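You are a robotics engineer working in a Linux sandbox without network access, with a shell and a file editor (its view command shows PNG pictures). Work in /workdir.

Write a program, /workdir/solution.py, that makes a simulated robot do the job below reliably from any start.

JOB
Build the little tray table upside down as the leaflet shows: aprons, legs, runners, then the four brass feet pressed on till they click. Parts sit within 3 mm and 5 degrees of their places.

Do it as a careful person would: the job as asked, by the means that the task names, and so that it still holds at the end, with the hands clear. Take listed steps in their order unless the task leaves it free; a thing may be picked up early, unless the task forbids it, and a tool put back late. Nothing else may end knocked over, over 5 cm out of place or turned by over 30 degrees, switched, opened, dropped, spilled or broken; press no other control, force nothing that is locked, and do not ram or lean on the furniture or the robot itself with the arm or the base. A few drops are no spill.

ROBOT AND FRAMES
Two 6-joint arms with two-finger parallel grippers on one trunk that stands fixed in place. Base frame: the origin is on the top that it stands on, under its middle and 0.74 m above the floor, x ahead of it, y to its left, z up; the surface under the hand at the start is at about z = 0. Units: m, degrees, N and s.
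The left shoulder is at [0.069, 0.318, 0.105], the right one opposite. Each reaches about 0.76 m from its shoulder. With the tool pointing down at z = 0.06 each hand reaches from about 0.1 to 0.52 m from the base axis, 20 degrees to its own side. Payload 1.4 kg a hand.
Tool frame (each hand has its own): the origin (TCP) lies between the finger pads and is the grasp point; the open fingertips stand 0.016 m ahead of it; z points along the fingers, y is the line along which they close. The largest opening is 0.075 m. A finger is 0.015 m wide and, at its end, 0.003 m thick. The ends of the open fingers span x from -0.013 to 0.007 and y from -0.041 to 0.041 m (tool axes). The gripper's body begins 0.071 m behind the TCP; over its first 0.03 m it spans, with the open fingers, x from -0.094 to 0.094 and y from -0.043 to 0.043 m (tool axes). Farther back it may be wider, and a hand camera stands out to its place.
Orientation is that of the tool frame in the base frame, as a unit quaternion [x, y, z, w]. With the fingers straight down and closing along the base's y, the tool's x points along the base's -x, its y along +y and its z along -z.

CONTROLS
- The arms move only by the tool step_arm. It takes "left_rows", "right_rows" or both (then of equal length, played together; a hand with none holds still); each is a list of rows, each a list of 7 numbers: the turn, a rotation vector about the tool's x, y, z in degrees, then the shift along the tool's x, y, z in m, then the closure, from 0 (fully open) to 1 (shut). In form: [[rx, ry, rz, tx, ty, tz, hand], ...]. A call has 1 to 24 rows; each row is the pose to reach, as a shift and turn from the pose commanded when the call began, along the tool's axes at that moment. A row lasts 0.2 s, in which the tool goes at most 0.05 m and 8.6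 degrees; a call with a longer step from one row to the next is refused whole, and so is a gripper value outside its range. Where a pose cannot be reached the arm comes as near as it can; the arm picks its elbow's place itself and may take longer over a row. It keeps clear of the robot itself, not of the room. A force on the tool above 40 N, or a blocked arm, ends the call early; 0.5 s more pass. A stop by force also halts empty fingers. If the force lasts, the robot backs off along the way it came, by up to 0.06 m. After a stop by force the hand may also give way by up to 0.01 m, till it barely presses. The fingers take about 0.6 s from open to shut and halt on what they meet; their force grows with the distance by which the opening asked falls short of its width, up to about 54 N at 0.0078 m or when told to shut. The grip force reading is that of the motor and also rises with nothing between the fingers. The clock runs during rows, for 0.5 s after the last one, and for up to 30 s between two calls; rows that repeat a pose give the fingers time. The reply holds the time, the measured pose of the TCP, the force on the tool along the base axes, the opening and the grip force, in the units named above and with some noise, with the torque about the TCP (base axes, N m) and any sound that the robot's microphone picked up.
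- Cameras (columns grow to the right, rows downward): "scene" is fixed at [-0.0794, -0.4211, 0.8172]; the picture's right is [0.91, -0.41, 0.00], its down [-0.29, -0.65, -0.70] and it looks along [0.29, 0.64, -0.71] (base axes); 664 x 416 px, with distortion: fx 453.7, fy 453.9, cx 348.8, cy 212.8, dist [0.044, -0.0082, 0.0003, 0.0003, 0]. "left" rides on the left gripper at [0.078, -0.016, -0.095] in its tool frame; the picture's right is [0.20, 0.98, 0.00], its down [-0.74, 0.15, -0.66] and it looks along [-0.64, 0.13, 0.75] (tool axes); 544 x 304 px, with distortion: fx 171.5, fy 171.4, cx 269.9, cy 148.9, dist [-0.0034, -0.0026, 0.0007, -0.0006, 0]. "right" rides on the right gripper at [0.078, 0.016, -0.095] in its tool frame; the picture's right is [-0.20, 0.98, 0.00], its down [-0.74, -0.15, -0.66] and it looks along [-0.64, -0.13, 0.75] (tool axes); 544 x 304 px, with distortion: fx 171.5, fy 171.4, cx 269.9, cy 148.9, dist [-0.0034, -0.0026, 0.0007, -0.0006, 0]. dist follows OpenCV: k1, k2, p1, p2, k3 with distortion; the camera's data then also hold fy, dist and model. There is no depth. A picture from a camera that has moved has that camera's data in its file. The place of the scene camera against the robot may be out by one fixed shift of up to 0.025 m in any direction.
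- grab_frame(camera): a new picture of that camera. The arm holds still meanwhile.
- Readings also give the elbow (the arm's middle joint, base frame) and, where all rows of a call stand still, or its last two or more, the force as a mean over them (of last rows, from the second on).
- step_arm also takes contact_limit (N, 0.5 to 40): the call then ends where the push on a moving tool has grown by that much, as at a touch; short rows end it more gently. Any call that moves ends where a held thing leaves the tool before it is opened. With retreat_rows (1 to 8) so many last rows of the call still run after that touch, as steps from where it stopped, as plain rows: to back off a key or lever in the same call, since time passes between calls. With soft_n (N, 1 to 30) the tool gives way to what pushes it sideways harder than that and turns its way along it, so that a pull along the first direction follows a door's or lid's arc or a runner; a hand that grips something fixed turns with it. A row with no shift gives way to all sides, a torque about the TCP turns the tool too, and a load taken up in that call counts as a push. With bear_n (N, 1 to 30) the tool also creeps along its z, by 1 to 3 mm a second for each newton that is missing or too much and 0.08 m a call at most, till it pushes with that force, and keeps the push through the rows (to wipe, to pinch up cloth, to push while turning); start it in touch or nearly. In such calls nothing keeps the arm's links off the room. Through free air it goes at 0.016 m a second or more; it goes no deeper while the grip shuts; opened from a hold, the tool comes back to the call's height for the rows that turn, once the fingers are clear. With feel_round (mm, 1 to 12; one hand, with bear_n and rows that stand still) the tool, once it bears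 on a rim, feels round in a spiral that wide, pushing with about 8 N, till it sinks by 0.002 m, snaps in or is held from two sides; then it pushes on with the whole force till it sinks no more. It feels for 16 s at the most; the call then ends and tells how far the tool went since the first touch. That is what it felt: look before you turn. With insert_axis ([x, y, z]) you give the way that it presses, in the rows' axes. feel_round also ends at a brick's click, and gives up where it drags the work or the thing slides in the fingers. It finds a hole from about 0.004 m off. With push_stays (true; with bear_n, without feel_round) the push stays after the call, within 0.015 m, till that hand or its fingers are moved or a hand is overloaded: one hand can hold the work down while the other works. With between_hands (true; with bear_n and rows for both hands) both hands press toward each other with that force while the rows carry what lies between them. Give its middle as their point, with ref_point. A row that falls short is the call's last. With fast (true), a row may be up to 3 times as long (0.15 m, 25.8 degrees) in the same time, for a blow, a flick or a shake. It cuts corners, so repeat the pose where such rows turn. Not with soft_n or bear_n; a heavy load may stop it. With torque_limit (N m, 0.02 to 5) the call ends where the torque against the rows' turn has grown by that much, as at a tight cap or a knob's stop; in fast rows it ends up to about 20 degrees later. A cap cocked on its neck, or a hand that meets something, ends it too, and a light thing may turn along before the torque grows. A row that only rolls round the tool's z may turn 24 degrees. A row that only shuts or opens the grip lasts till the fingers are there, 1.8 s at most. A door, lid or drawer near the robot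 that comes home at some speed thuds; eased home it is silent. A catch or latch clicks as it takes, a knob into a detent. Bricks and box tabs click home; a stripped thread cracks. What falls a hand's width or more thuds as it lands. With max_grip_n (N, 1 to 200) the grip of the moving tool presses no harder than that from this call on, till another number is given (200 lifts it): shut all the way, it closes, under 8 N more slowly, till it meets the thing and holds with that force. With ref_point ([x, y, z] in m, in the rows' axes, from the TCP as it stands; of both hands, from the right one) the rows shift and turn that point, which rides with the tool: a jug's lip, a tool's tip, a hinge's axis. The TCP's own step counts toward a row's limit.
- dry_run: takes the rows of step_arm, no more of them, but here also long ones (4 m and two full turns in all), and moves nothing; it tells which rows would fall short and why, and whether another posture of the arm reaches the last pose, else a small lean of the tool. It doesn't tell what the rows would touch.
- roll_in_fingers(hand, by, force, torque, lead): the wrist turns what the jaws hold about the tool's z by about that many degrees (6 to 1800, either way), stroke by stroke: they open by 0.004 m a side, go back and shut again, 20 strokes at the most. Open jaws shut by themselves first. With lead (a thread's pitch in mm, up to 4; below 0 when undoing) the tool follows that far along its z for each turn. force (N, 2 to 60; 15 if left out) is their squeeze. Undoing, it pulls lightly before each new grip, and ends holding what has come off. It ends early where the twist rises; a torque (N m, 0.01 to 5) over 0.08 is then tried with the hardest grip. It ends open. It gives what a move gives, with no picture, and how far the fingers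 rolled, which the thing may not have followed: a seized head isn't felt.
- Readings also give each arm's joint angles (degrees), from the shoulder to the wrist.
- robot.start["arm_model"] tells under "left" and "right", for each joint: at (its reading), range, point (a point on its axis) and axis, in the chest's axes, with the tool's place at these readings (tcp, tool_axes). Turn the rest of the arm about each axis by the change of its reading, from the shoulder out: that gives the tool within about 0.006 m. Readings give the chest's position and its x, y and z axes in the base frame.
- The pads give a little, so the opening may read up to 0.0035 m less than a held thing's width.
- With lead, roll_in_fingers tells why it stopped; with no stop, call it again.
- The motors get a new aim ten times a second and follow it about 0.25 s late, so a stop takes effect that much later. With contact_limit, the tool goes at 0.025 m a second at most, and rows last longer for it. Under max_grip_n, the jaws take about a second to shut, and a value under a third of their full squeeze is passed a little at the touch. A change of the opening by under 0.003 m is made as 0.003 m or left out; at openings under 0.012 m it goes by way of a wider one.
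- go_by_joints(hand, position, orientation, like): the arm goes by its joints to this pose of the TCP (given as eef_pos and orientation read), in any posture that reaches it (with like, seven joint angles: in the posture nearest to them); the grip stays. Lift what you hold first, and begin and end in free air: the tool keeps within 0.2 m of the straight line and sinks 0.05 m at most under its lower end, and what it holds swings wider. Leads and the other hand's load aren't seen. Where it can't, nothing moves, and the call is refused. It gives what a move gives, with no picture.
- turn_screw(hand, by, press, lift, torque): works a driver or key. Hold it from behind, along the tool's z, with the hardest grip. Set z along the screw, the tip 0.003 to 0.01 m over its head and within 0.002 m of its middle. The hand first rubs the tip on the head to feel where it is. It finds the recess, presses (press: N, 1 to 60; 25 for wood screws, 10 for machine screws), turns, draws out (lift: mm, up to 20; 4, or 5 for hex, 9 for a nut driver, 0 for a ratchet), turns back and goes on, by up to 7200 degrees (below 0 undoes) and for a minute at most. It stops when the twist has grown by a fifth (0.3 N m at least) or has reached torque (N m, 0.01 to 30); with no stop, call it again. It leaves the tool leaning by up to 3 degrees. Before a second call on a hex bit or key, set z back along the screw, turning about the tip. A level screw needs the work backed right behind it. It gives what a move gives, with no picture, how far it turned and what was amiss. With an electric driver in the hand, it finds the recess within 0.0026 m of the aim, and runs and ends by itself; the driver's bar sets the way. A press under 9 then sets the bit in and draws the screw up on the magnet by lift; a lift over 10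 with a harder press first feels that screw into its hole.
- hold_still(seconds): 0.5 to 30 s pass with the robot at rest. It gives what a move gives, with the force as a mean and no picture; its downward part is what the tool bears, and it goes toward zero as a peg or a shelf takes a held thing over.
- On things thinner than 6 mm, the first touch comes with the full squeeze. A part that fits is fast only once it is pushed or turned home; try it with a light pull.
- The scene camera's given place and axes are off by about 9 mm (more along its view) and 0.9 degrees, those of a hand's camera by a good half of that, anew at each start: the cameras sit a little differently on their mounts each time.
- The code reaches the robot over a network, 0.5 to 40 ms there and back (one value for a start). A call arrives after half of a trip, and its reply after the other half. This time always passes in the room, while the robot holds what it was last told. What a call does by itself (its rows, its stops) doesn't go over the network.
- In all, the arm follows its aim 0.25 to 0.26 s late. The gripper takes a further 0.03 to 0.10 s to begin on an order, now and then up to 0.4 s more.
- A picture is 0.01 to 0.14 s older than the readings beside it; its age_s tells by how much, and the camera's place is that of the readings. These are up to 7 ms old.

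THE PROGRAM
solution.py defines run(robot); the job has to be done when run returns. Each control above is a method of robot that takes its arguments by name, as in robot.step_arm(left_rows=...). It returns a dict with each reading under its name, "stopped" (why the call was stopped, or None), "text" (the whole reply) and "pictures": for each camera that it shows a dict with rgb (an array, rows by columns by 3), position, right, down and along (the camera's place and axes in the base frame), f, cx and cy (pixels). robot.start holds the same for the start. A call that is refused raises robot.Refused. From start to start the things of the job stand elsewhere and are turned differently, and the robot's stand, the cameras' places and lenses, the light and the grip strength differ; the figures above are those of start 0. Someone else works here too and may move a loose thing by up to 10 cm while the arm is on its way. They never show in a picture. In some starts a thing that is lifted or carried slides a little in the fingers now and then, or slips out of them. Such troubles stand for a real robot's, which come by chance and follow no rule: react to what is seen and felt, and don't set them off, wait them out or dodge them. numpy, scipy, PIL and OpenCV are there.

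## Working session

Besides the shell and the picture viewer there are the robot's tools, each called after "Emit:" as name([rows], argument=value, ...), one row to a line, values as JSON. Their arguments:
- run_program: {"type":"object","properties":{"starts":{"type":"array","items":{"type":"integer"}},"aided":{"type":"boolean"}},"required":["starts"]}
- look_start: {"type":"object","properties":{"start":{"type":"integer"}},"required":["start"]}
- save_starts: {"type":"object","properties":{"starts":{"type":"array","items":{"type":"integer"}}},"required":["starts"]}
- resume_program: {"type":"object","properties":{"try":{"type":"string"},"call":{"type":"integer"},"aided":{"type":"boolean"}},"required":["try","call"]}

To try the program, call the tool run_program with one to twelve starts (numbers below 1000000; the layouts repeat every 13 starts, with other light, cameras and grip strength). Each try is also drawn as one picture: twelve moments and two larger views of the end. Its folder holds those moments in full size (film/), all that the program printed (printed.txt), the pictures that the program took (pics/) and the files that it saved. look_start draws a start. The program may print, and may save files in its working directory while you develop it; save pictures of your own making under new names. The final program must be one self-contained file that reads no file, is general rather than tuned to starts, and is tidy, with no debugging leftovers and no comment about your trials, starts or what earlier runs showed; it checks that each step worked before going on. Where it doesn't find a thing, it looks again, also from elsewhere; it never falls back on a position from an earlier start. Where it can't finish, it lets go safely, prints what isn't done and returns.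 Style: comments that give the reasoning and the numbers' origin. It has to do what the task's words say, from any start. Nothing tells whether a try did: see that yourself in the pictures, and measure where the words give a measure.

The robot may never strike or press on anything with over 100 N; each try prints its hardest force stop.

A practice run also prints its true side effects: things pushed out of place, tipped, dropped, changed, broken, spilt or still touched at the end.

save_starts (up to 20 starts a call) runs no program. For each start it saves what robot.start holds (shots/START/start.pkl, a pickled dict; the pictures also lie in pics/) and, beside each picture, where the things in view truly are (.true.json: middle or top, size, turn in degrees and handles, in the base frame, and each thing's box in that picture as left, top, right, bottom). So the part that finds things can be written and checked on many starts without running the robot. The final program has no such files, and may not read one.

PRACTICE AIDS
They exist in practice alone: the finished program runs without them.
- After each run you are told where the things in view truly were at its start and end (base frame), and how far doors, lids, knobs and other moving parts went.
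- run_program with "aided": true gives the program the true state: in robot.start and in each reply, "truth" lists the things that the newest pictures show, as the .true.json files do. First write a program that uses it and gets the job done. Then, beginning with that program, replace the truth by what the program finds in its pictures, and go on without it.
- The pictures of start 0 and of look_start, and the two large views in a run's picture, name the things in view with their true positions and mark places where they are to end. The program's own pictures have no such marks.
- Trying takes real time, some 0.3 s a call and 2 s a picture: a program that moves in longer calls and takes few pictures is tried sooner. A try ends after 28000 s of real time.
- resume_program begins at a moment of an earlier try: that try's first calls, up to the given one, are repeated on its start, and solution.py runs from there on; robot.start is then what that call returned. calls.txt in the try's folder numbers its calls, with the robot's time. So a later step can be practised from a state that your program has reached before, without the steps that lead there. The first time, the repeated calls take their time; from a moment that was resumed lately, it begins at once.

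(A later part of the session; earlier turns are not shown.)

Emit:
run_program(starts=[70,71,72,73,74,75], aided=true)

```text
start 70: the program ran to its end; ended at 1998 s after 856 calls; force stops 0; side effects: none; picture: runs/025_start70/film.png
truly, at the start (base frame, m): tray table top middle [0.295, 0.13, 0.009], turned -90.0 degrees; long apron middle [0.36, -0.165, 0.021], turned -90.0 degrees; short apron middle [0.27, -0.165, 0.021], turned -90.0 degrees; foot runner middle [0.222, 0.423, 0.017], turned 3.0 degrees; long apron middle [0.405, -0.165, 0.021], turned -90.0 degrees; short apron middle [0.315, -0.165, 0.021], turned -90.0 degrees; foot runner middle [0.171, -0.036, 0.018], turned 170.0 degrees; forked leg middle [0.375, 0.55, 0.064], turned -90.0 degrees; forked leg middle [0.375, 0.48, 0.064], turned -90.0 degrees; forked leg middle [0.375, 0.41, 0.064], turned -90.0 degrees; forked leg middle [0.375, 0.34, 0.064], turned -90.0 degrees; brass foot middle [0.45, 0.531, 0.007], turned -78.0 degrees; brass foot middle [0.474, 0.447, 0.007], turned 92.0 degrees; brass foot middle [0.28, 0.363, 0.012], turned 137.0 degrees; brass foot middle [0.469, 0.374, 0.007], turned -176.0 degrees; patchwork cloth middle [0.329, -0.433, 0.024], its own corners [[0.332, -0.445, 0.006], [0.3, -0.549, 0.006], [0.359, -0.396, 0.031], [0.298, -0.38, 0.014]], 15% lying open
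truly, at the end (base frame, m): tray table top middle [0.295, 0.13, 0.009], turned -90.0 degrees; long apron middle [0.361, 0.13, 0.027], turned -90.0 degrees; short apron middle [0.294, 0.022, 0.027], turned -180.0 degrees; foot runner middle [0.222, 0.423, 0.017], turned 3.0 degrees; long apron middle [0.229, 0.13, 0.027], turned -90.0 degrees; short apron middle [0.295, 0.238, 0.027], turned 0.0 degrees; foot runner middle [0.173, -0.028, 0.014], turned 176.0 degrees; forked leg middle [0.375, 0.55, 0.064], turned -90.0 degrees; forked leg middle [0.375, 0.48, 0.064], turned -90.0 degrees; forked leg middle [0.252, 0.498, 0.016], turned 64.0 degrees; forked leg middle [0.361, 0.211, 0.07], turned 90.0 degrees; brass foot middle [0.45, 0.531, 0.007], turned -78.0 degrees; brass foot middle [0.474, 0.447, 0.007], turned 92.0 degrees; brass foot middle [0.28, 0.363, 0.012], turned 137.0 degrees; brass foot middle [0.469, 0.374, 0.007], turned -176.0 degrees; flat bamboo basket middle [0.305, -0.445, 0.018], turned -90.0 degrees
Setback: slipped (injected)
Not fitted: 3 x leg, 2 x runner, 4 x foot
clock 1987.2 cpu 1017

start 71: the program ran to its end; ended at 2595 s after 1130 calls; force stops 0; side effects: none; picture: runs/025_start71/film.png
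truly, at the start (base frame, m): tray table top middle [0.26, -0.239, 0.009], turned -179.0 degrees; long apron middle [0.313, -0.526, 0.021], turned -88.0 degrees; short apron middle [0.223, -0.53, 0.021], turned -88.0 degrees; foot runner middle [0.212, 0.095, 0.016], turned 64.0 degrees; long apron middle [0.358, -0.524, 0.021], turned -88.0 degrees; short apron middle [0.268, -0.528, 0.021], turned -88.0 degrees; forked leg middle [0.325, 0.2, 0.064], turned -90.0 degrees; forked leg middle [0.325, 0.06, 0.064], turned -90.0 degrees; forked leg middle [0.325, -0.01, 0.064], turned -90.0 degrees; brass foot middle [0.119, 0.126, 0.007], turned 20.0 degrees; brass foot middle [0.376, -0.017, 0.012], turned 50.0 degrees; brass foot middle [0.384, -0.098, 0.007], turned -165.0 degrees; tray table leaflet middle [0.554, -0.196, 0.133], turned -91.0 degrees; leg tray middle [0.26, 0.095, 0.012], turned -90.0 degrees; apron tray middle [0.263, -0.528, 0.008], turned -88.0 degrees
truly, at the end (base frame, m): tray table top middle [0.26, -0.239, 0.009], turned -179.0 degrees; long apron middle [0.259, -0.172, 0.027], turned 1.0 degrees; short apron middle [0.152, -0.239, 0.027], turned 91.0 degrees; foot runner middle [0.341, -0.238, 0.113], turned -89.0 degrees; long apron middle [0.26, -0.305, 0.027], turned 1.0 degrees; short apron middle [0.367, -0.238, 0.027], turned 91.0 degrees; foot runner middle [0.177, -0.239, 0.113], turned 91.0 degrees; forked leg middle [0.178, -0.305, 0.07], turned 1.0 degrees; forked leg middle [0.176, -0.173, 0.07], turned -179.0 degrees; forked leg middle [0.341, -0.172, 0.07], turned -179.0 degrees; forked leg middle [0.342, -0.304, 0.07], turned 0.0 degrees; brass foot middle [0.176, -0.173, 0.126], turned -68.0 degrees; brass foot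 middle [0.102, 0.117, 0.007], turned -50.0 degrees; brass foot middle [0.212, -0.193, 0.027], turned -88.0 degrees; apron tray middle [0.264, -0.528, 0.008], turned -88.0 degrees; patchwork cloth middle [0.279, -0.783, 0.024], its own corners [[0.282, -0.795, 0.006], [0.25, -0.899, 0.006], [0.309, -0.746, 0.031], [0.248, -0.73, 0.014]], 15% lying open
Setback: slipped (injected)
Setback: slipped (injected)
Setback: slipped (injected)
Setback: the fingers missed a foot
Not fitted: 3 x foot
clock 2584.6 cpu 963

start 72: the program ran to its end; ended at 2040 s after 993 calls; force stops 0; side effects: none; picture: runs/025_start72/film.png
truly, at the start (base frame, m): tray table top middle [0.294, 0.121, 0.009], turned -88.0 degrees; long apron middle [0.36, -0.165, 0.021], turned -90.0 degrees; short apron middle [0.452, -0.008, 0.016], turned -80.0 degrees; foot runner middle [0.208, 0.488, 0.019], turned -113.0 degrees; long apron middle [0.405, -0.165, 0.021], turned -90.0 degrees; short apron middle [0.315, -0.165, 0.021], turned -90.0 degrees; foot runner middle [0.182, -0.212, 0.019], turned -101.0 degrees; forked leg middle [0.365, 0.559, 0.064], turned -88.0 degrees; forked leg middle [0.367, 0.489, 0.064], turned -88.0 degrees; forked leg middle [0.37, 0.419, 0.064], turned -88.0 degrees; forked leg middle [0.373, 0.349, 0.064], turned -88.0 degrees; brass foot middle [0.452, 0.535, 0.007], turned 173.0 degrees; brass foot middle [0.439, 0.264, 0.007], turned 120.0 degrees; brass foot middle [0.475, 0.439, 0.007], turned 70.0 degrees; brass foot middle [0.318, 0.451, 0.012], turned 118.0 degrees; patchwork cloth middle [0.329, -0.433, 0.024], its own corners [[0.332, -0.445, 0.006], [0.3, -0.549, 0.006], [0.359, -0.396, 0.031], [0.298, -0.38,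 0.014]], 15% lying open
truly, at the end (base frame, m): tray table top middle [0.294, 0.121, 0.009], turned -88.0 degrees; long apron middle [0.36, 0.124, 0.027], turned -88.0 degrees; short apron middle [0.298, 0.013, 0.027], turned 2.0 degrees; foot runner middle [0.298, 0.04, 0.113], turned -178.0 degrees; long apron middle [0.228, 0.119, 0.027], turned -88.0 degrees; short apron middle [0.289, 0.229, 0.027], turned 2.0 degrees; foot runner middle [0.291, 0.204, 0.113], turned 3.0 degrees; forked leg middle [0.364, 0.042, 0.07], turned -87.0 degrees; forked leg middle [0.231, 0.037, 0.07], turned 92.0 degrees; forked leg middle [0.225, 0.201, 0.07], turned 92.0 degrees; forked leg middle [0.357, 0.206, 0.07], turned 93.0 degrees; brass foot middle [0.357, 0.206, 0.126], turned 175.0 degrees; brass foot middle [0.225, 0.201, 0.126], turned 171.0 degrees; brass foot middle [0.364, 0.042, 0.126], turned 5.0 degrees; brass foot middle [0.231, 0.037, 0.126], turned -180.0 degrees; flat bamboo basket middle [0.305, -0.445, 0.018], turned -90.0 degrees
Setback: slipped (injected)
Setback: the top isn't where it was
Setback: slipped (injected)
Setback: a foot isn't where it was
Setback: slipped (injected)
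The table is built.
clock 2039.6 cpu 460

start 73: the program ran to its end; ended at 2635 s after 1080 calls; force stops 0; side effects: none; picture: runs/025_start73/film.png
truly, at the start (base frame, m): tray table top middle [0.296, 0.25, 0.009], turned -88.0 degrees; long apron middle [0.36, -0.065, 0.021], turned -90.0 degrees; short apron middle [0.293, -0.068, 0.021], turned 90.0 degrees; foot runner middle [0.327, 0.592, 0.011], turned 92.0 degrees; long apron middle [0.405, -0.065, 0.021], turned -90.0 degrees; short apron middle [0.315, -0.065, 0.021], turned -90.0 degrees; foot runner middle [0.173, -0.123, 0.018], turned -49.0 degrees; forked leg middle [0.376, 0.655, 0.064], turned -92.0 degrees; forked leg middle [0.373, 0.585, 0.064], turned -92.0 degrees; forked leg middle [0.371, 0.515, 0.064], turned -92.0 degrees; forked leg middle [0.368, 0.445, 0.064], turned -92.0 degrees; brass foot middle [0.262, 0.649, 0.012], turned -119.0 degrees; brass foot middle [0.41, 0.465, 0.012], turned 25.0 degrees; brass foot middle [0.321, 0.445, 0.012], turned 7.0 degrees; brass foot middle [0.226, 0.444, 0.012], turned -133.0 degrees; patchwork cloth middle [0.329, -0.333, 0.024], its own corners [[0.332, -0.345, 0.006], [0.3, -0.449, 0.006], [0.359, -0.296, 0.031], [0.298, -0.28, 0.014]], 15% lying open
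truly, at the end (base frame, m): tray table top middle [0.296, 0.25, 0.009], turned -88.0 degrees; long apron middle [0.364, 0.252, 0.027], turned -88.0 degrees; short apron middle [0.301, 0.142, 0.027], turned -178.0 degrees; foot runner middle [0.308, 0.338, 0.093], turned -172.0 degrees; long apron middle [0.232, 0.247, 0.028], turned -88.0 degrees; short apron middle [0.292, 0.358, 0.027], turned 2.0 degrees; foot runner middle [0.312, 0.168, 0.115], turned 2.0 degrees; forked leg middle [0.237, 0.329, 0.07], turned 92.0 degrees; forked leg middle [0.241, 0.166, 0.07], turned 92.0 degrees; forked leg middle [0.372, 0.17, 0.07], turned -88.0 degrees; forked leg middle [0.366, 0.282, 0.047], turned -11.0 degrees; brass foot middle [0.232, 0.167, 0.127], turned -171.0 degrees; brass foot middle [0.41, 0.465, 0.012], turned 25.0 degrees; brass foot middle [0.321, 0.445, 0.012], turned 7.0 degrees; brass foot middle [0.226, 0.444, 0.012], turned -133.0 degrees; leg tray middle [0.307, 0.552, 0.012], turned -92.0 degrees
Setback: slipped (injected)
Setback: the left arm stopped short (out of reach)
Setback: slipped (injected)
Setback: a foot isn't seated
Setback: a foot isn't seated
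Not fitted: 4 x foot
clock 2604.8 cpu 1374

start 74: the program ran to its end; ended at 1713 s after 832 calls; force stops 0; side effects: none; picture: runs/025_start74/film.png
truly, at the start (base frame, m): tray table top middle [0.245, 0.28, 0.009], turned -90.0 degrees; long apron middle [0.317, -0.025, 0.021], turned -92.0 degrees; short apron middle [0.227, -0.022, 0.021], turned -92.0 degrees; foot runner middle [0.121, 0.607, 0.019], turned 166.0 degrees; long apron middle [0.362, -0.027, 0.021], turned -92.0 degrees; short apron middle [0.272, -0.023, 0.021], turned -92.0 degrees; foot runner middle [0.143, -0.07, 0.019], turned 92.0 degrees; forked leg middle [0.31, 0.687, 0.064], turned -88.0 degrees; forked leg middle [0.313, 0.617, 0.064], turned -88.0 degrees; forked leg middle [0.316, 0.547, 0.064], turned -88.0 degrees; forked leg middle [0.319, 0.477, 0.064], turned -88.0 degrees; brass foot middle [0.194, 0.683, 0.012], turned 127.0 degrees; brass foot middle [0.272, 0.561, 0.012], turned 155.0 degrees; brass foot middle [0.276, 0.596, 0.012], turned 174.0 degrees; brass foot middle [0.426, 0.534, 0.007], turned 7.0 degrees; tray table leaflet middle [0.533, 0.223, 0.133], turned -92.0 degrees
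truly, at the end (base frame, m): tray table top middle [0.245, 0.28, 0.009], turned -90.0 degrees; long apron middle [0.311, 0.28, 0.027], turned 90.0 degrees; short apron middle [0.245, 0.172, 0.027], turned 0.0 degrees; foot runner middle [0.245, 0.198, 0.113], turned -180.0 degrees; long apron middle [0.179, 0.28, 0.027], turned -90.0 degrees; short apron middle [0.245, 0.388, 0.027], turned 0.0 degrees; foot runner middle [0.244, 0.363, 0.113], turned -180.0 degrees; forked leg middle [0.179, 0.198, 0.07], turned 90.0 degrees; forked leg middle [0.311, 0.197, 0.07], turned 90.0 degrees; forked leg middle [0.311, 0.362, 0.07], turned 90.0 degrees; brass foot middle [0.311, 0.197, 0.126], turned 37.0 degrees; brass foot middle [0.311, 0.362, 0.126], turned 85.0 degrees; brass foot middle [0.179, 0.198, 0.126], turned -23.0 degrees; leg tray middle [0.25, 0.579, 0.012], turned -87.0 degrees; flat bamboo basket middle [0.255, -0.295, 0.018], turned -90.0 degrees; patchwork cloth middle [0.279, -0.283, 0.024], its own corners [[0.282, -0.295, 0.006], [0.25, -0.399, 0.006], [0.309, -0.246, 0.031], [0.248, -0.23, 0.014]], 15% lying open
Setback: the left arm stopped short (out of reach)
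Setback: slipped (injected)
Setback: slipped (injected)
Setback: slipped (injected)
The table is built.
clock 1712.5 cpu 462

start 75: the program ran to its end; ended at 1835 s after 872 calls; force stops 0; side effects: none; picture: runs/025_start75/film.png
truly, at the start (base frame, m): tray table top middle [0.294, 0.119, 0.009], turned -89.0 degrees; long apron middle [0.367, -0.162, 0.021], turned -90.0 degrees; short apron middle [0.298, -0.208, 0.021], turned -88.0 degrees; foot runner middle [0.249, 0.456, 0.016], turned -25.0 degrees; long apron middle [0.412, -0.162, 0.021], turned -90.0 degrees; short apron middle [0.322, -0.162, 0.021], turned -90.0 degrees; foot runner middle [0.2, -0.129, 0.019], turned -121.0 degrees; forked leg middle [0.375, 0.55, 0.064], turned -90.0 degrees; forked leg middle [0.375, 0.48, 0.064], turned -90.0 degrees; forked leg middle [0.375, 0.41, 0.064], turned -90.0 degrees; forked leg middle [0.375, 0.34, 0.064], turned -90.0 degrees; brass foot middle [0.452, 0.6, 0.007], turned 65.0 degrees; brass foot middle [0.418, 0.391, 0.012], turned -107.0 degrees; brass foot middle [0.376, 0.29, 0.007], turned -97.0 degrees; brass foot middle [0.172, 0.29, 0.007], turned 60.0 degrees; patchwork cloth middle [0.329, -0.433, 0.024], its own corners [[0.332, -0.445, 0.006], [0.3, -0.549, 0.006], [0.359, -0.396, 0.031], [0.298, -0.38, 0.014]], 15% lying open
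truly, at the end (base frame, m): tray table top middle [0.294, 0.119, 0.009], turned -89.0 degrees; long apron middle [0.36, 0.121, 0.027], turned -89.0 degrees; short apron middle [0.295, 0.011, 0.027], turned 1.0 degrees; foot runner middle [0.293, 0.202, 0.113], turned 1.0 degrees; long apron middle [0.228, 0.118, 0.027], turned -89.0 degrees; short apron middle [0.293, 0.227, 0.027], turned 1.0 degrees; foot runner middle [0.296, 0.037, 0.113], turned -179.0 degrees; forked leg middle [0.23, 0.036, 0.07], turned 91.0 degrees; forked leg middle [0.361, 0.038, 0.07], turned -90.0 degrees; forked leg middle [0.226, 0.2, 0.07], turned 91.0 degrees; forked leg middle [0.358, 0.202, 0.07], turned 90.0 degrees; brass foot middle [0.358, 0.202, 0.126], turned 30.0 degrees; brass foot middle [0.226, 0.2, 0.126], turned -107.0 degrees; brass foot middle [0.361, 0.038, 0.126], turned -7.0 degrees; brass foot middle [0.23, 0.036, 0.126], turned -166.0 degrees; flat bamboo basket middle [0.305, -0.445, 0.018], turned -90.0 degrees
Setback: slipped (injected)
Setback: slipped (injected)
Setback: a runner isn't where it was
Setback: slipped (injected)
The table is built.
clock 1834.9 cpu 516
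```

```bash
cd /workdir/dev; W=170 ./S 025_start70 | tail -n +7 | grep -v "TRUTH foot runner" | head -60
```

```text
 167  320.2 MOVE short apron left  [ 298.25 -165.99    4.81] [108.   0.  11.] final 5.55 [ 31.26   0.   177.27  -5.47  -0.   -29.59] 16.0
 200  381.9 MOVE leg left  [362.36 339.43   4.84] [ 82. -66.  11.] final 0.06 [  0.    5.    0.   -0.    0.  -73.5] 30.0
 226  431.6 MOVE leg left  [362.8  410.17   5.02] [-82.  66.  11.] final 0.22 [  0.    0.    0.   -0.    0.  -73.5] 30.0
 240  457.6 DROPPED leg 4 30 [406.04 279.77 135.57]
 241  458.6 SETBACK slipped (injected)
 323  634.5 fallen leg [346. 342.  26.] 74/0.56 74/0.56 74/0.57 74/0.56 56/0.42 55/0.42 56/0.43 55/0.42
 323  634.5 found leg [390.28 343.8   44.17] [ 0.13  9.54 -3.  ] 0.57 0.75 74.23 False
 323  634.5 TRUTH forked leg [0.347, 0.341, 0.027] 108 err [ 1. -0. -0.] tilt 107 
 323  634.5 MOVE leg left  [390.28 343.88  44.08]   21.83 [ 90.73  90.73 -52.38  -0.     6.93 -16.  ] 34.0
 336  686.4 MOVE leg left held [389.72 344.43  81.17] [209.5  549.36  18.84]  48.11 [ 90.78  90.72 -52.66  -0.12   6.65 -15.78] 0.0
 340  699.8 put [ 0.69 -0.32  0.25  0.66  7.24 -1.71]
 341  704.0 put [-0.53  0.32  0.06  0.49 -1.48  0.13]
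 424  884.8 fallen leg [260. 524.  11.] 70/0.57 71/0.57 71/0.58 70/0.57 71/0.57 71/0.58 71/0.57 70/0.57
 424  884.8 found leg [211.83 549.74  16.76] [  0.01 -10.    -0.23] 0.58 0.76 70.73 False
 438  945.4 fallen foot [440. 528.  11.] 12/0.72 9/0.55 10/0.56 5/0.32 8/0.48 8/0.49 7/0.42 9/0.58
 438  945.4 TRUTH forked leg [0.272, 0.52, 0.016] 92 err [ 2.  1. -1.] tilt 91 
 438  945.4 MOVE leg left  [211.86 549.56  16.8 ]   16.91 [-69.28 -69.28 -69.28  -0.    -8.   -20.  ] 34.0
 449  976.7 MOVE leg left held [211.14 550.04  53.89] [209.34 549.09  18.84]  47.86 [-69.31 -69.22 -69.13  -0.22  -7.64 -20.28] 0.0
 452  987.8 put [ 0.43  0.04  0.24 -0.75 -6.98 -1.69]
 453  991.9 put [ 0.34  0.04  0.11 -1.04  0.55  0.03]
 536 1165.0 fallen leg [258. 524.  11.] 60/0.56 60/0.56 62/0.58 59/0.55 60/0.56 60/0.57 61/0.57 59/0.56
 536 1165.0 found leg [209.37 550.05  16.98] [ 0.2  10.   -0.22] 0.58 0.75 61.57 False
 536 1165.0 TRUTH forked leg [0.27, 0.52, 0.016] 92 err [ 1.  1. -0.] tilt 92 
 536 1165.0 MOVE leg left  [209.21 549.97  17.42]   16.88 [ 69.28 -69.28  69.28  -0.     8.   -20.  ] 34.0
 547 1211.6 MOVE leg left held [209.7  549.99  53.46] [209.28 548.99  18.84]  47.87 [ 69.31 -69.51  69.48   0.12   7.74 -19.29] 0.0
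 550 1222.2 put [-0.46 -0.11  0.17  0.33  7.7  -0.9 ]
 551 1226.3 put [-0.36 -0.    0.13  1.38 -0.77 -0.88]
 634 1406.7 fallen leg [256. 526.  11.] 73/0.58 74/0.58 75/0.59 75/0.59 75/0.59 75/0.59 74/0.59 74/0.59
 634 1406.7 found leg [209.72 550.74  16.7 ] [ 0.07 10.   -0.2 ] 0.59 0.77 74.85 False
 634 1406.7 TRUTH forked leg [0.27, 0.521, 0.016] 92 err [ 2. -0. -1.] tilt 91 
 634 1406.7 MOVE leg left  [209.78 550.55  16.68]   16.92 [ 69.28 -69.28  69.28  -0.     8.   -20.  ] 34.0
 647 1456.6 MOVE leg left held [209.05 549.65  53.59] [209.34 549.09  18.84]  47.9 [ 69.41 -69.36  69.47   0.34   7.33 -19.74] 0.0
 650 1467.7 put [-0.19  0.01  0.07  0.54  8.14 -2.  ]
 651 1471.8 put [-0.08 -0.01  0.41  1.63 -0.56 -0.08]
 734 1644.6 fallen leg [254. 526.  11.] 69/0.60 67/0.58 67/0.58 67/0.59 67/0.59 67/0.58 67/0.58 68/0.59
 734 1644.6 found leg [208.94 551.12  16.52] [ 0.12 10.   -0.2 ] 0.6 0.75 68.86 False
 734 1644.6 TRUTH forked leg [0.27, 0.521, 0.016] 92 err [ 2.  1. -1.] tilt 91 
 734 1644.6 MOVE leg left  [208.9  551.24  16.37]   16.94 [ 69.28 -69.28  69.28  -0.     8.   -20.  ] 34.0
 745 1691.3 MOVE leg left held [208.03 551.09  54.01] [209.38 549.17  18.84]  47.87 [ 69.41 -69.28  69.41   0.25   7.88 -19.35] 0.0
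 748 1701.8 put [-0.42 -0.2   0.12  0.81  8.3  -0.82]
 749 1705.9 put [-0.14  0.02  0.27  1.24 -0.04 -1.09]
 833 1886.5 fallen leg [256. 526.  11.] 0/0.00 0/0.00 0/0.00 0/0.00 0/0.00 0/0.00 0/0.00 0/0.00
 843 1932.2 fallen leg [236. 500.  11.] 57/0.52 56/0.52 56/0.51 57/0.52 56/0.52 56/0.51 56/0.52 57/0.52
 843 1932.2 found leg [188.91 524.4   16.33] [ 0.1  10.   -0.23] 0.52 0.54 56.94 False
 855 1987.2 fallen foot [440. 530.  11.] 10/0.72 7/0.46 6/0.39 4/0.31 8/0.54 6/0.43 5/0.36 7/0.51
 855 1987.2 TRUTH forked leg [0.252, 0.498, 0.016] 92 err [ 1.  0. -1.] tilt 91 
 855 1987.2 TRUTH forked leg [0.269, 0.521, 0.016] 92 err [-16. -23.  -1.] tilt 91 MISSED
 855 1987.2 GIVEN UP
```

```bash
cd /workdir/dev; W=170 ./S 025_start71 | grep -v "TRUTH foot runner" | sed -n '/DROPPED/,$p' | head -70
```

```text
 192  356.0 DROPPED leg 1 19 [291.15 -16.93  59.61]
 193  356.9 SETBACK slipped (injected)
 279  543.5 fallen leg [308. -74.  26.] 50/0.43 50/0.43 49/0.42 17/0.15 6/0.05 37/0.32 8/0.08 24/0.21
 292  604.1 fallen leg [320. -10.  26.] 24/0.30 5/0.08 0/0.14 12/0.15 6/0.07 6/0.07 0/0.00 0/0.00
 292  604.1 found leg [315.51 -23.2   31.19] [ 9.74  0.03 -2.28] 0.43 0.79 62.38 False
 292  604.1 TRUTH forked leg [0.321, -0.077, 0.018] 103 err [ 0. -1. -1.] tilt 103 
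 292  604.1 MOVE leg right  [316.01 -23.6   30.26]   32.47 [  0.    65.     0.   -12.24   0.   -79.21] 30.0
 303  653.3 MOVE leg right held [313.7  -23.8   66.51] [260.27   0.15   5.06]  12.97 [  0.2   65.13   0.28 -11.81  -0.16 -79.07] 0.0
 307  672.7 put [-0.16 -0.51  0.34  0.39  0.62  7.51]
 308  676.9 put [-0.15  0.05  0.12  0.24  0.06 -2.39]
 311  681.0 MOVE leg right  [260.45  -0.02   2.67] [ 82. -66.  11.] final 0.22 [  0.    0.  180.   -0.    0.  -73.5] 30.0
 337  729.9 MOVE leg right  [314.88  58.23   5.12] [82. 66. 11.] final 0.74 [  0.  -10.    0.   -0.    0.  -73.5] 30.0
 362  772.4 MOVE leg right  [316.35 128.53   4.41] [-82.  66.  11.] final 2.38 [  0.  -25.    0.   -0.    0.  -73.5] 30.0
 387  814.5 MOVE leg left  [316.01 198.47   6.53] [240.  40.   5.]  3.53 [  0.    5.    0.   -0.    0.  -73.5] 30.0
 401  845.3 MOVE leg left held [314.41 198.95  44.18] [240.  40.   5.]  3.51 [ -0.29   4.93  -0.09   0.17   0.01 -71.8 ] 30.0
 404  853.4 put [-0.28 -0.2   0.3   0.66 -0.32  8.73]
 405  857.6 put [-0.29 -0.09 -0.15 -0.04 -1.42  0.26]
 409  861.5 MOVE leg right  [239.96  38.58   5.26] [-82. -66.  11.] final 1.46 [   7.2     0.95 -164.85   -0.      0.    -73.5 ] 30.0
 464  962.5 MOVE runner right  [201.3   93.21  10.99] [ 82.   0. 107.] final 0.84 [  0.    -5.     0.    17.39   0.   -18.46] 36.0
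 478  987.9  !! step_arm thud None
 478  987.9 DROPPED runner 8 17 [227.69 -49.76 198.25]
 479  988.8 SETBACK slipped (injected)
 565 1177.0 fallen runner [154.  -4.  11.] 100/0.66 100/0.66 100/0.66 100/0.66 100/0.66 100/0.66 99/0.65 100/0.66
 577 1231.2 fallen foot [108. 118.  11.] 13/0.65 11/0.51 9/0.42 9/0.44 9/0.43 8/0.38 10/0.49 9/0.41
 577 1231.2 MOVE runner right  [151.4   -4.9   13.18] [ 82.   0. 107.] final 0.96 [  0.    10.     0.    13.22   0.   -18.8 ] 36.0
 606 1291.9 MOVE runner right  [ 131.6  -519.29   12.69] [-82.   0. 107.] final 6.82 [ 15.69   0.   179.32   7.22   0.   -18.8 ] 36.0
 630 1333.0 MOVE foot right  [ 373.22 -101.36   -0.03] [ 82.  66. 119.] final 2.55 [  11.77    4.88 -134.58    1.96    1.96  -19.3 ] 30.0
 643 1358.3  !! step_arm thud None
 643 1358.3 DROPPED foot 13 36 [ 296.69 -180.1   293.42]
 644 1359.3 SETBACK slipped (injected)
 727 1540.4 fallen foot [ 214. -192.   26.] 6/0.42 7/0.48 7/0.45 5/0.37 3/0.18 2/0.16 2/0.11 1/0.07
 727 1540.4 found foot [ 209.06 -193.3    25.5 ] [-10.     0.     0.02] 0.48 0.25 7.31 False
 727 1540.4 TRUTH brass foot [0.227, -0.19, 0.027] 88 err [ 0. -0. -3.] tilt 90 
 727 1540.4 MOVE foot right  [ 209.36 -193.7    24.48] [ 231.72 -213.7    24.48]  133.01 [-73.74 -49.38  86.03  24.64  -1.04  -9.7 ] 0.0
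 736 1592.8 shoved 6 [ 28.24 -29.34  -8.54] [ 22.36 -20.     0.  ] [-1.3, -0.6, -1.4]
 823 1781.8 fallen foot [366. -20.  11.] 14/0.59 17/0.72 12/0.51 12/0.51 12/0.49 12/0.48 10/0.41 11/0.45
 834 1817.3 fallen foot [ 222. -204.   26.] 7/0.48 8/0.58 8/0.56 7/0.49 5/0.37 4/0.29 2/0.15 2/0.15
 834 1817.3 found foot [ 214.64 -206.51   27.01] [-10.     0.     0.01] 0.58 0.21 8.25 False
 834 1817.3 TRUTH brass foot [0.233, -0.202, 0.027] 88 err [-0. -0.  1.] tilt 90 
 834 1817.3 MOVE foot right  [ 214.86 -206.25   27.64] [ 191.04 -188.01   27.64]  105.5 [-76.96 -46.53  88.63  14.14 -19.03 -19.83] 0.0
 845 1875.7 shoved 0 [-26.78  22.65  -0.16] [-23.82  18.23   0.  ] [3.1, -0.1, 0.1]
 931 2063.6 fallen foot [ 200. -192.   26.] 6/0.67 5/0.61 4/0.50 4/0.44 3/0.36 3/0.31 1/0.17 2/0.24
 942 2101.8 fallen foot [ 178. -236.  125.] 0/0.00 0/0.00 0/0.00 0/0.00 0/0.00 0/0.00 0/0.00 0/0.00
 953 2135.8 fallen foot [ 202. -262.  125.] 0/0.00 0/0.00 0/0.00 0/0.00 0/0.00 0/0.00 0/0.00 0/0.00
 964 2179.2 fallen foot [ 202. -216.   50.] 1/0.07 0/0.00 0/0.00 0/0.00 0/0.00 0/0.06 0/0.07 0/0.00
 964 2179.2 TRUTH brass foot [0.212, -0.193, 0.027] 86 err [164. 176. -18.] tilt 0 MISSED
 964 2179.2 MOVE foot left  [267.58 213.05   5.46] [-82.  66. 119.] final 3.32 [ 19.61 -19.61  88.44  -0.     6.76 -19.54] 30.0
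 992 2238.2 MOVE foot right  [366.23 -19.75   2.73] [ 82.  66. 119.] final 4.79 [ -3.27  -4.26 -74.95   0.36  -1.35 -18.96] 30.0
1009 2277.9 SETBACK the fingers missed a foot
1095 2466.3 fallen foot [ 96. 114.  11.] 12/0.74 5/0.31 8/0.45 7/0.44 9/0.52 7/0.42 9/0.53 8/0.45
1107 2511.1 fallen foot [ 196. -194.   26.] 2/0.22 3/0.36 4/0.47 3/0.30 3/0.31 2/0.22 2/0.25 2/0.18
1118 2544.4 fallen foot [ 232. -248.  125.] 0/0.00 0/0.00 0/0.00 0/0.00 0/0.00 0/0.00 0/0.00 0/0.00
1129 2584.6 fallen foot [ 206. -168.  125.] 0/0.00 0/0.00 0/0.00 0/0.00 0/0.00 0/0.00 0/0.00 0/0.00
1129 2584.6 TRUTH brass foot [0.212, -0.193, 0.027] 86 err [-35.  19.  98.] tilt 0 MISSED
1129 2584.6 GIVEN UP
```

```bash
cd /workdir/dev; W=170 ./S 025_start73 | sed -n '/DROPPED/,$p' | head -70
```

```text
 223  421.2 DROPPED leg 28 37 [352.44 272.25 146.19]
 224  422.4 SETBACK slipped (injected)
 298  585.1 TRUTH brass foot [0.226, 0.444, 0.012] 0 err [-226. -444.  -12.] tilt 0 MISSED
 298  585.1 TRUTH brass foot [0.321, 0.445, 0.012] 0 err [-321. -445.  -12.] tilt 0 MISSED
 298  585.1 TRUTH brass foot [0.41, 0.465, 0.012] 0 err [-410. -465.  -12.] tilt 0 MISSED
 298  585.1 TRUTH brass foot [0.261, 0.649, 0.012] 0 err [-261. -649.  -12.] tilt 0 MISSED
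 298  585.1 TRUTH forked leg [0.359, 0.319, 0.071] 16 err [-0. 15. -1.] tilt 0 MISSED
 298  585.1 TRUTH forked leg [0.168, 0.362, 0.011] 92 err [191. -28.  59.] tilt 0 MISSED
 298  585.1 TRUTH foot runner [0.173, -0.123, 0.018] 10 err [-173.  123.  -18.] tilt 0 MISSED
 298  585.1 TRUTH foot runner [0.327, 0.592, 0.011] 0 err [-327. -592.  -11.] tilt 0 MISSED
 298  585.1 SETBACK the left arm stopped short (out of reach)
 382  771.1 fallen leg [156. 360.  11.] 60/0.52 60/0.52 60/0.52 61/0.53 42/0.36 42/0.36 42/0.36 42/0.37
 382  771.1 found leg [117.01 320.88  11.65] [-10.    -0.05  -0.26] 0.53 0.78 60.77 False
 393  819.7 fallen runner [316. 590.  11.] 72/0.70 72/0.70 72/0.70 71/0.70 72/0.70 71/0.69 72/0.70 72/0.70
 393  819.7 found runner [ 162.36 -121.92   11.9 ] [-1.16 -1.28  9.85] 0.5 0.44 33.76 False
 403  865.9 fallen foot [216. 444.  11.] 29/0.81 22/0.60 18/0.48 15/0.40 13/0.37 20/0.54 19/0.52 13/0.34
 414  901.7 fallen foot [310. 444.  11.] 34/0.81 26/0.62 16/0.37 18/0.42 21/0.48 15/0.35 18/0.42 20/0.46
 424  939.2 fallen foot [254. 648.  11.] 26/0.77 20/0.59 13/0.38 16/0.49 13/0.39 16/0.48 16/0.46 14/0.43
 436  987.6 fallen foot [400. 464.  11.] 25/0.80 19/0.60 15/0.45 16/0.50 13/0.39 14/0.42 16/0.49 13/0.40
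 436  987.6 TRUTH forked leg [0.359, 0.319, 0.071] 16 err [-0. 15. -1.] tilt 0 MISSED
 436  987.6 TRUTH forked leg [0.168, 0.362, 0.011] 92 err [ 1.  1. -1.] tilt 92 
 437  987.6 MOVE leg left  [117.14 321.18  11.66]   35.45 [  0.   -60.    -0.    12.99  -0.   -27.5 ] 34.0
 449 1026.6 MOVE leg left held [117.4  320.55  50.52] [ 71.09 170.76  13.84]  47.43 [  0.26 -60.01  -0.26  13.65   0.19 -26.85] 0.0
 453 1043.3 put [ 0.21 -0.16  0.15 -6.35 -0.64 -0.47]
 454 1047.4 put [-0.1779 -0.089  -0.1838  0.1781 -0.4048 -0.0341]
 540 1229.5 fallen leg [ 98. 122.  11.] 62/0.54 63/0.54 63/0.54 63/0.55 36/0.32 36/0.32 37/0.33 37/0.33
 540 1229.5 found leg [ 69.8  170.28  12.09] [ 9.99 -0.11 -0.3 ] 0.55 0.77 62.72 False
 540 1229.5 TRUTH forked leg [0.359, 0.319, 0.071] 16 err [-0. 15. -1.] tilt 0 MISSED
 540 1229.5 TRUTH forked leg [0.111, 0.119, 0.011] 92 err [-2.  1. -1.] tilt 92 
 540 1229.5 MOVE leg right  [ 69.76 170.28  12.1 ]   16.32 [  0.    55.     0.    -9.01   0.   -79.81] 30.0
 556 1292.5 MOVE leg right held [ 69.4  168.42  45.93] [100.03  80.06   0.01]  12.08 [  0.17  54.88  -0.19  -9.16   0.02 -79.23] 0.0
 560 1309.1 put [ 0.51 -0.6  -0.13  1.7   1.51  5.33]
 561 1313.2 put [-0.21  0.3  -0.05 -1.18 -0.53 -2.56]
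 564 1317.5 MOVE leg left  [98.74 80.2  -2.55] [-82. -66.  11.] final 0.6 [  0.   10.    0.   -0.    0.  -73.5] 30.0
 592 1371.5 MOVE leg left  [363.28 585.29   5.49] [-82.  66.  11.] final 0.75 [ -14.38   -1.89 -164.42   -0.      0.    -73.5 ] 30.0
 618 1417.9 MOVE leg left  [366.18 655.32   5.1 ] [82. 66. 11.] final 1.34 [  3.93  14.65 -29.83  -0.     0.   -73.5 ] 30.0
 644 1465.8 MOVE runner left  [317.7  591.91   4.26] [ 82.   0. 107.] final 0.8 [  0.    -5.     0.    17.39   0.   -18.46] 36.0
 656 1487.1 DROPPED runner 11 20 [344.44 361.55 221.31]
 657 1488.2 SETBACK slipped (injected)
 738 1667.5 fallen runner [ 160. -122.   11.] 70/0.63 67/0.60 67/0.60 67/0.60 67/0.60 67/0.60 69/0.62 67/0.60
 738 1667.5 found runner [ 161.78 -122.69   12.35] [-1.23 -1.41  9.82] 0.63 0.53 69.55 False
 738 1667.5 found runner [398.19 329.42   6.58] [ 0.73 -0.1   9.97] 0.65 0.55 39.2 False
 738 1667.5 TRUTH forked leg [0.359, 0.319, 0.07] 16 err [-0. 15.  0.] tilt 0 MISSED
 738 1667.5 MOVE runner left  [ 161.65 -122.84   12.41] [-82.   0. 107.] final 3.51 [  0.   0. 180. -16.  -0. -18.] 36.0
 766 1747.2 MOVE runner left  [398.32 329.48   6.68] [ 82.   0. 107.] final 11.64 [  0.   -20.     0.    60.47   0.   -19.09] 36.0
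 792 1803.4 MOVE foot left  [251.55 648.82   5.81] [-82.  66. 119.] final 1.29 [  4.58  -3.52 104.92  -0.36   1.35 -18.96] 30.0
 823 1856.4 SETBACK a foot isn't seated
 906 2037.1 fallen leg [ 488. -676.   26.] 0/0.00 3/0.07 4/0.10 0/0.06 0/0.09 0/0.04 0/0.00 0/0.06
 916 2083.2 fallen leg [  14. -866.   11.] 0/0.00 0/0.08 0/0.00 0/0.00 0/0.08 0/0.00 0/0.00 0/0.00
 927 2131.9 fallen leg [ 538. -568.   11.] 4/0.06 5/0.07 11/0.16 7/0.07 5/0.08 21/0.28 11/0.16 6/0.09
 939 2184.6 fallen leg [370. 264.  26.] 0/0.12 0/0.27 0/0.20 7/0.18 6/0.14 0/0.15 7/0.16 0/0.27
 950 2232.0 fallen foot [310. 444.  11.] 19/0.78 14/0.59 11/0.44 12/0.49 13/0.54 12/0.47 11/0.43 12/0.46
 950 2232.0 TRUTH forked leg [0.366, 0.282, 0.047] 92 err [-7. 52. 23.] tilt 0 MISSED
 950 2232.0 TRUTH forked leg [0.372, 0.171, 0.07] 7 err [-7. -1. -1.] tilt 0 MISSED
 950 2232.0 TRUTH forked leg [0.237, 0.329, 0.07] 11 err [-10.   0.  -1.] tilt 0 MISSED
 950 2232.0 TRUTH foot runner [0.312, 0.168, 0.115] 0 err [-13.  -0.  -3.] tilt 1 MISSED
 950 2232.0 TRUTH foot runner [0.308, 0.335, 0.093] 18 err [-15.  -3.  21.] tilt 1 MISSED
 950 2232.0 MOVE foot left  [220.34 165.86 120.74] [-82. -66. 119.] final 2.2 [ 10.47  -6.04 119.64  -1.39   2.41 -19.3 ] 30.0
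 962 2265.8 SETBACK a foot isn't seated
1046 2458.7 fallen leg [ 484. -682.   26.] 0/0.03 0/0.07 0/0.09 0/0.00 0/0.14 0/0.05 3/0.07 0/0.00
1057 2507.1 fallen leg [ 542. -600.   11.] 22/0.25 6/0.10 7/0.11 4/0.07 5/0.07 4/0.06 5/0.09 6/0.10
1068 2556.1 fallen leg [ 584. -542.   11.] 0/0.10 0/0.06 0/0.09 0/0.00 0/0.00 0/0.00 0/0.00 0/0.09
1079 2604.8 fallen leg [ 572. -570.   11.] 0/0.00 0/0.00 0/0.00 0/0.00 0/0.00 0/0.00 0/0.00 0/0.00
1079 2604.8 TRUTH forked leg [0.366, 0.282, 0.047] 92 err [-7. 52. 23.] tilt 0 MISSED
1079 2604.8 TRUTH forked leg [0.372, 0.17, 0.07] 7 err [-7.  0. -1.] tilt 0 MISSED
1079 2604.8 TRUTH forked leg [0.241, 0.166, 0.07] 7 err [-7. -1. -1.] tilt 0 MISSED
1079 2604.8 TRUTH forked leg [0.237, 0.329, 0.07] 11 err [-10.   0.  -1.] tilt 0 MISSED
1079 2604.8 TRUTH foot runner [0.312, 0.168, 0.115] 1 err [-13.  -0.  -3.] tilt 1 MISSED
1079 2604.8 TRUTH foot runner [0.308, 0.338, 0.093] 19 err [-15.  -6.  21.] tilt 1 MISSED
1079 2604.8 GIVEN UP
```

```bash
cd /workdir; ls; ls dev; wc -l src/*; cat dev/build.sh; cat dev/x5.py; cat dev/slip.py; cat dev/rec.py
```

```text
dev
pics
runs
shots
solution.py
src
start0
L
LL
S
base.py
build.sh
c1.py
c2.py
c3.py
c4.py
cal.pkl
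crop.py
d1.py
div.py
e1.py
e2.py
e3.py
e4.py
e5.py
e6.py
e7.py
e8.py
ed.py
f1.py
f2.py
f3.py
fake.py
k1.py
k2.py
k3.py
k4.py
kin0.py
l1.py
l2.py
lag.npy
legfits.pkl
lib.py
m1.py
m2.py
m3.py
m4.py
m5.py
m6.py
m7.py
meas.pkl
mkres.py
mont.py
multi.py
n1.py
n2.py
n3.py
n4.py
n5.py
n6.py
n7.py
p1.py
p2.py
pf.py
pl.py
r1.py
r2.py
rec.py
rf.py
rs.py
s1.py
show.py
slip.py
src015
src018
src022
sv.py
t.py
t1.py
t2.py
t3.py
t4.py
u1.py
u2.py
u3.py
u4.py
u5.py
u6.py
u7.py
u8.py
u9.py
v015.py
v1.py
v2.py
v3.py
v4.py
v5.py
w1.py
w2.py
w3.py
w4.py
w5.py
x1.py
x2.py
x3.py
x4.py
x5.py
y1.py
y10.py
y11.py
y2.py
y3.py
y4.py
y5.py
y6.py
y7.py
y8.py
y9.py
z1.py
z2.py
z3.py
z4.py
z5.py
   187 src/a_geometry.py
   242 src/b_shapes.py
   202 src/c_vision.py
   246 src/d_filter.py
   290 src/e_motion.py
   324 src/f_finding.py
   120 src/g_plan.py
   749 src/h_work.py
  2360 total
#!/bin/bash
cd /workdir; (echo "import os; os.environ['OMP_NUM_THREADS']=os.environ['OPENBLAS_NUM_THREADS']='1'"; cat src/*.py dev/rec.py "$@") > solution.py
_run=run
def run(robot):
    if not all(s in (robot.start.get('pictures') or {}) for s in SIDES):
        P={s:robot.grab_frame(camera=s)['pictures'][s] for s in SIDES}
        robot.start=dict(robot.hold_still(seconds=.5),pictures=P)
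    robot=record(robot);t=time.process_time()
    try:_run(robot)
    except Exception:
        traceback.print_exc(file=LOG);traceback.print_exc()
    robot.grab_frame(camera='scene');print('clock',robot.clock,'cpu %.0f'%(time.process_time()-t))
# practice only: lets the held part go somewhere along its way
SLIPRNG=np.random.default_rng(int(time.time()*1e3)%2**31)
def slip(job,arm,aim,floor=0.04,early=0.):
    arm.resync();arm.lag,arm.lag_looks=np.zeros(6),0
    stops=[arm.aim,*arm.route(aim,job.surroundings(arm,floor),job.rng)]
    path=np.vstack([arm.between(a,b,.04) for a,b in zip(stops,stops[1:])])
    k=int(SLIPRNG.integers(int(early*len(path)),len(path)));first=max(0,k-12)
    if first:arm.play(path[:first])
    aims=path[first:k+2];aims=np.vstack([aims,[aims[-1]]*5]);rows=arm.rows(aims,1)
    for r in rows[arm.side+'_rows'][max(0,k-first-1):]:r[6]=1-(arm.width+.02)/FULL_WIDTH
    arm.read(arm.robot.step_arm(**rows));arm.aim=arm.sent=aims[-1]
    note('DROPPED',arm.held.shape.name,k,len(path),arm.held.pose[:3,3]/MM)
    try:
        if arm.pose[Z,3]<.1:job.rise(arm,.03)
    except Trouble:pass
    arm.grip(0)
    raise Trouble('slipped (injected)')
def truthcheck(job):
    try:
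        K={'long apron':LONG_APRON,'short apron':SHORT_APRON,'foot runner':RUNNER,'forked leg':LEG,'brass foot':FOOT}
        T=REC.robot_truth()
        top=[t for t in T if t['name']=='tray table top'][0];P=shift(*top['centre'])@turn(Z,top['yaw']*DEG)@shift(z=-.009)
        if (inv(job.top.pose)@P)[0,0]<0:P=P@turn(Z,np.pi)
        F=P@inv(job.top.pose)
        for t in T:
            sh=K.get(t['name'])
            if sh is None:continue
            b=min([(F@th.pose@sh.middle) for th in job.scene.things if th.shape is sh],key=lambda P:norm(P[:3,3]-t['centre']),default=np.eye(4));e=(b[:3,3]-t['centre'])*1e3
            if norm(e)>7 or t['tilt']>10 or b[2,2]<.98:note('TRUTH',t['name'],t['centre'],t['tilt'],'err',e.round(),'tilt %.0f'%(np.arccos(min(1,b[2,2]))/DEG),'MISSED' if norm(e)>7 else '')
    except Exception as e:note('no truth',repr(e))
_put=Recorder.put
def put(s,name,k,r):
    _put(s,name,k,r)
    if name=='grab_frame':s.__dict__.setdefault('seen',[]).extend(r.get('truth') or [])
Recorder.put=put
def robot_truth(s):
    out=[]
    for t in s.seen[::-1]:
        if not any(o['name']==t['name'] and norm(np.subtract(o['centre'],t['centre']))<.004 for o in out):out.append(t)
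    return out
Recorder.robot_truth=robot_truth
_take0=Job.take_stock
def take_stock(self):
    REC.verbose=False;t=time.process_time();REC.seen=[]
    try:_take0(self)
    finally:
        REC.verbose=True;note('stock cpu %.0f'%(time.process_time()-t),''.join(t.shape.name[:2]+type(t.parent).__name__[0]+' ' for t in self.scene.things));truthcheck(self)
Job.take_stock=take_stock
# ---- development harness
import pickle, time, os, traceback
np.set_printoptions(precision=4,suppress=True,linewidth=200)
SC=np.r_[[1/DEG]*3,[1e3]*3]
class Recorder:
    def __init__(s,robot):
        s.r=robot;s.start=robot.start;s.Refused=robot.Refused;s.f=open('log.pkl','wb');s.n=0;s.truth={};s.clock=0;s.put('start',{},robot.start)
    def put(s,name,k,r):
        r=dict(r);r['pictures']={c:{a:b for a,b in p.items() if a!='rgb'} for c,p in (r.get('pictures') or {}).items()}
        pickle.dump((name,k,r),s.f);s.f.flush();s.clock=r.get('clock',s.clock)
        if r.get('truth'): s.truth=r['truth']
        if r.get('heard') or r.get('stopped'):say('%4d %6.1f  !!'%(s.n,s.clock),name,r.get('heard'),r.get('stopped'))
    def __getattr__(s,name):
        def call(**k):
            r=getattr(s.r,name)(**k);s.n+=1;s.put(name,k,r);return r
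        return call
REC=None
LOG=open('log.txt','w') if __name__!='lib' else None
def say(*a,**k):print(*a,file=LOG,flush=True)
def note(*a):
    a=[round(float(x),2) if isinstance(x,(float,np.floating)) else x for x in a]
    say('%4d %6.1f'%(REC.n,REC.clock) if REC else '',*[np.round(x,2) if isinstance(x,(np.ndarray,float)) and np.abs(x).max()>.7 else x for x in a],flush=True)
_observe=Scene.observe
def observe(self,view,thing,*m,**k):
    f=_observe(self,view,thing,*m,**k)
    if REC and REC.verbose and f.points:
        say('        fit',thing.shape.name,'held' if isinstance(thing.parent,Arm) else '',f.points,'q%.2f s%.1f'%(f.quality,f.surprise),'MOVED' if np.any(f.extra) else '','' if f.good else 'BAD',(f.change*SC).round(1))
    if REC and REC.verbose and f.points: pickle.dump((view.number,thing.shape.name,f.outline.pixel.astype('f4'),f.support.astype('f2'),f.pose,f.good),REC.fits);REC.fits.flush()
    return f
Scene.observe=observe
_fit=Scene.fit
def fit(self,view,thing,extra=0.0):
    f=_fit(self,view,thing,extra)
    if REC and REC.verbose:pickle.dump(dict(view=view.number,name=thing.shape.name,parent=type(thing.parent).__name__,expected=self.expect(view,thing)[0],cov=f.cov,loose=bool(np.any(extra)),hiders=[(np.float32(a),b) for a,b in self.hiders(view,thing).boxes],mount=view.arm.mount(),width=view.width,quality=f.quality,pose=f.pose,camera=view.arm.camera(view.q)[0]),REC.inputs);REC.inputs.flush()
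    return f
Scene.fit=fit
_view=Job.view
def view(self,arm):
    v=_view(self,arm);v.number=REC.pics=REC.pics+1
    if REC.verbose:say('      pic',v.number,arm.side,'w%.1f'%(arm.width*1e3))
    return v
Job.view=view
def record(robot):
    global REC
    REC=Recorder(robot);REC.verbose=False;REC.pics=0;REC.states=open('states.pkl','wb');REC.inputs=open('inputs.pkl','wb');REC.fits=open('fits.pkl','wb');return REC
_round=Job.look_round
def look_round(self,rings,*a,**k):
    if rings is INNER_RINGS and REC:
        T=self.scene.things;own=self.scene.filter.owners
        pickle.dump(('state',dict(n=REC.n,arms=[dict(errors=a.errors,q=a.q,aim=a.aim,seen_at=a.seen_at,bench_colour=a.bench_colour,width=a.width) for a in self.arms],
            things=[(t.shape.name,t.local,None if t.parent is None else own.index(t.parent)) for t in own[2:]],cov=self.scene.filter.cov,setbacks=self.setbacks)),REC.states)
    views=_round(self,rings,*a,**k)
    if REC:pickle.dump(('views',[(v.number,v.arm.side,v.width) for v in views]),REC.states);REC.states.flush()
    return views
Job.look_round=look_round
```

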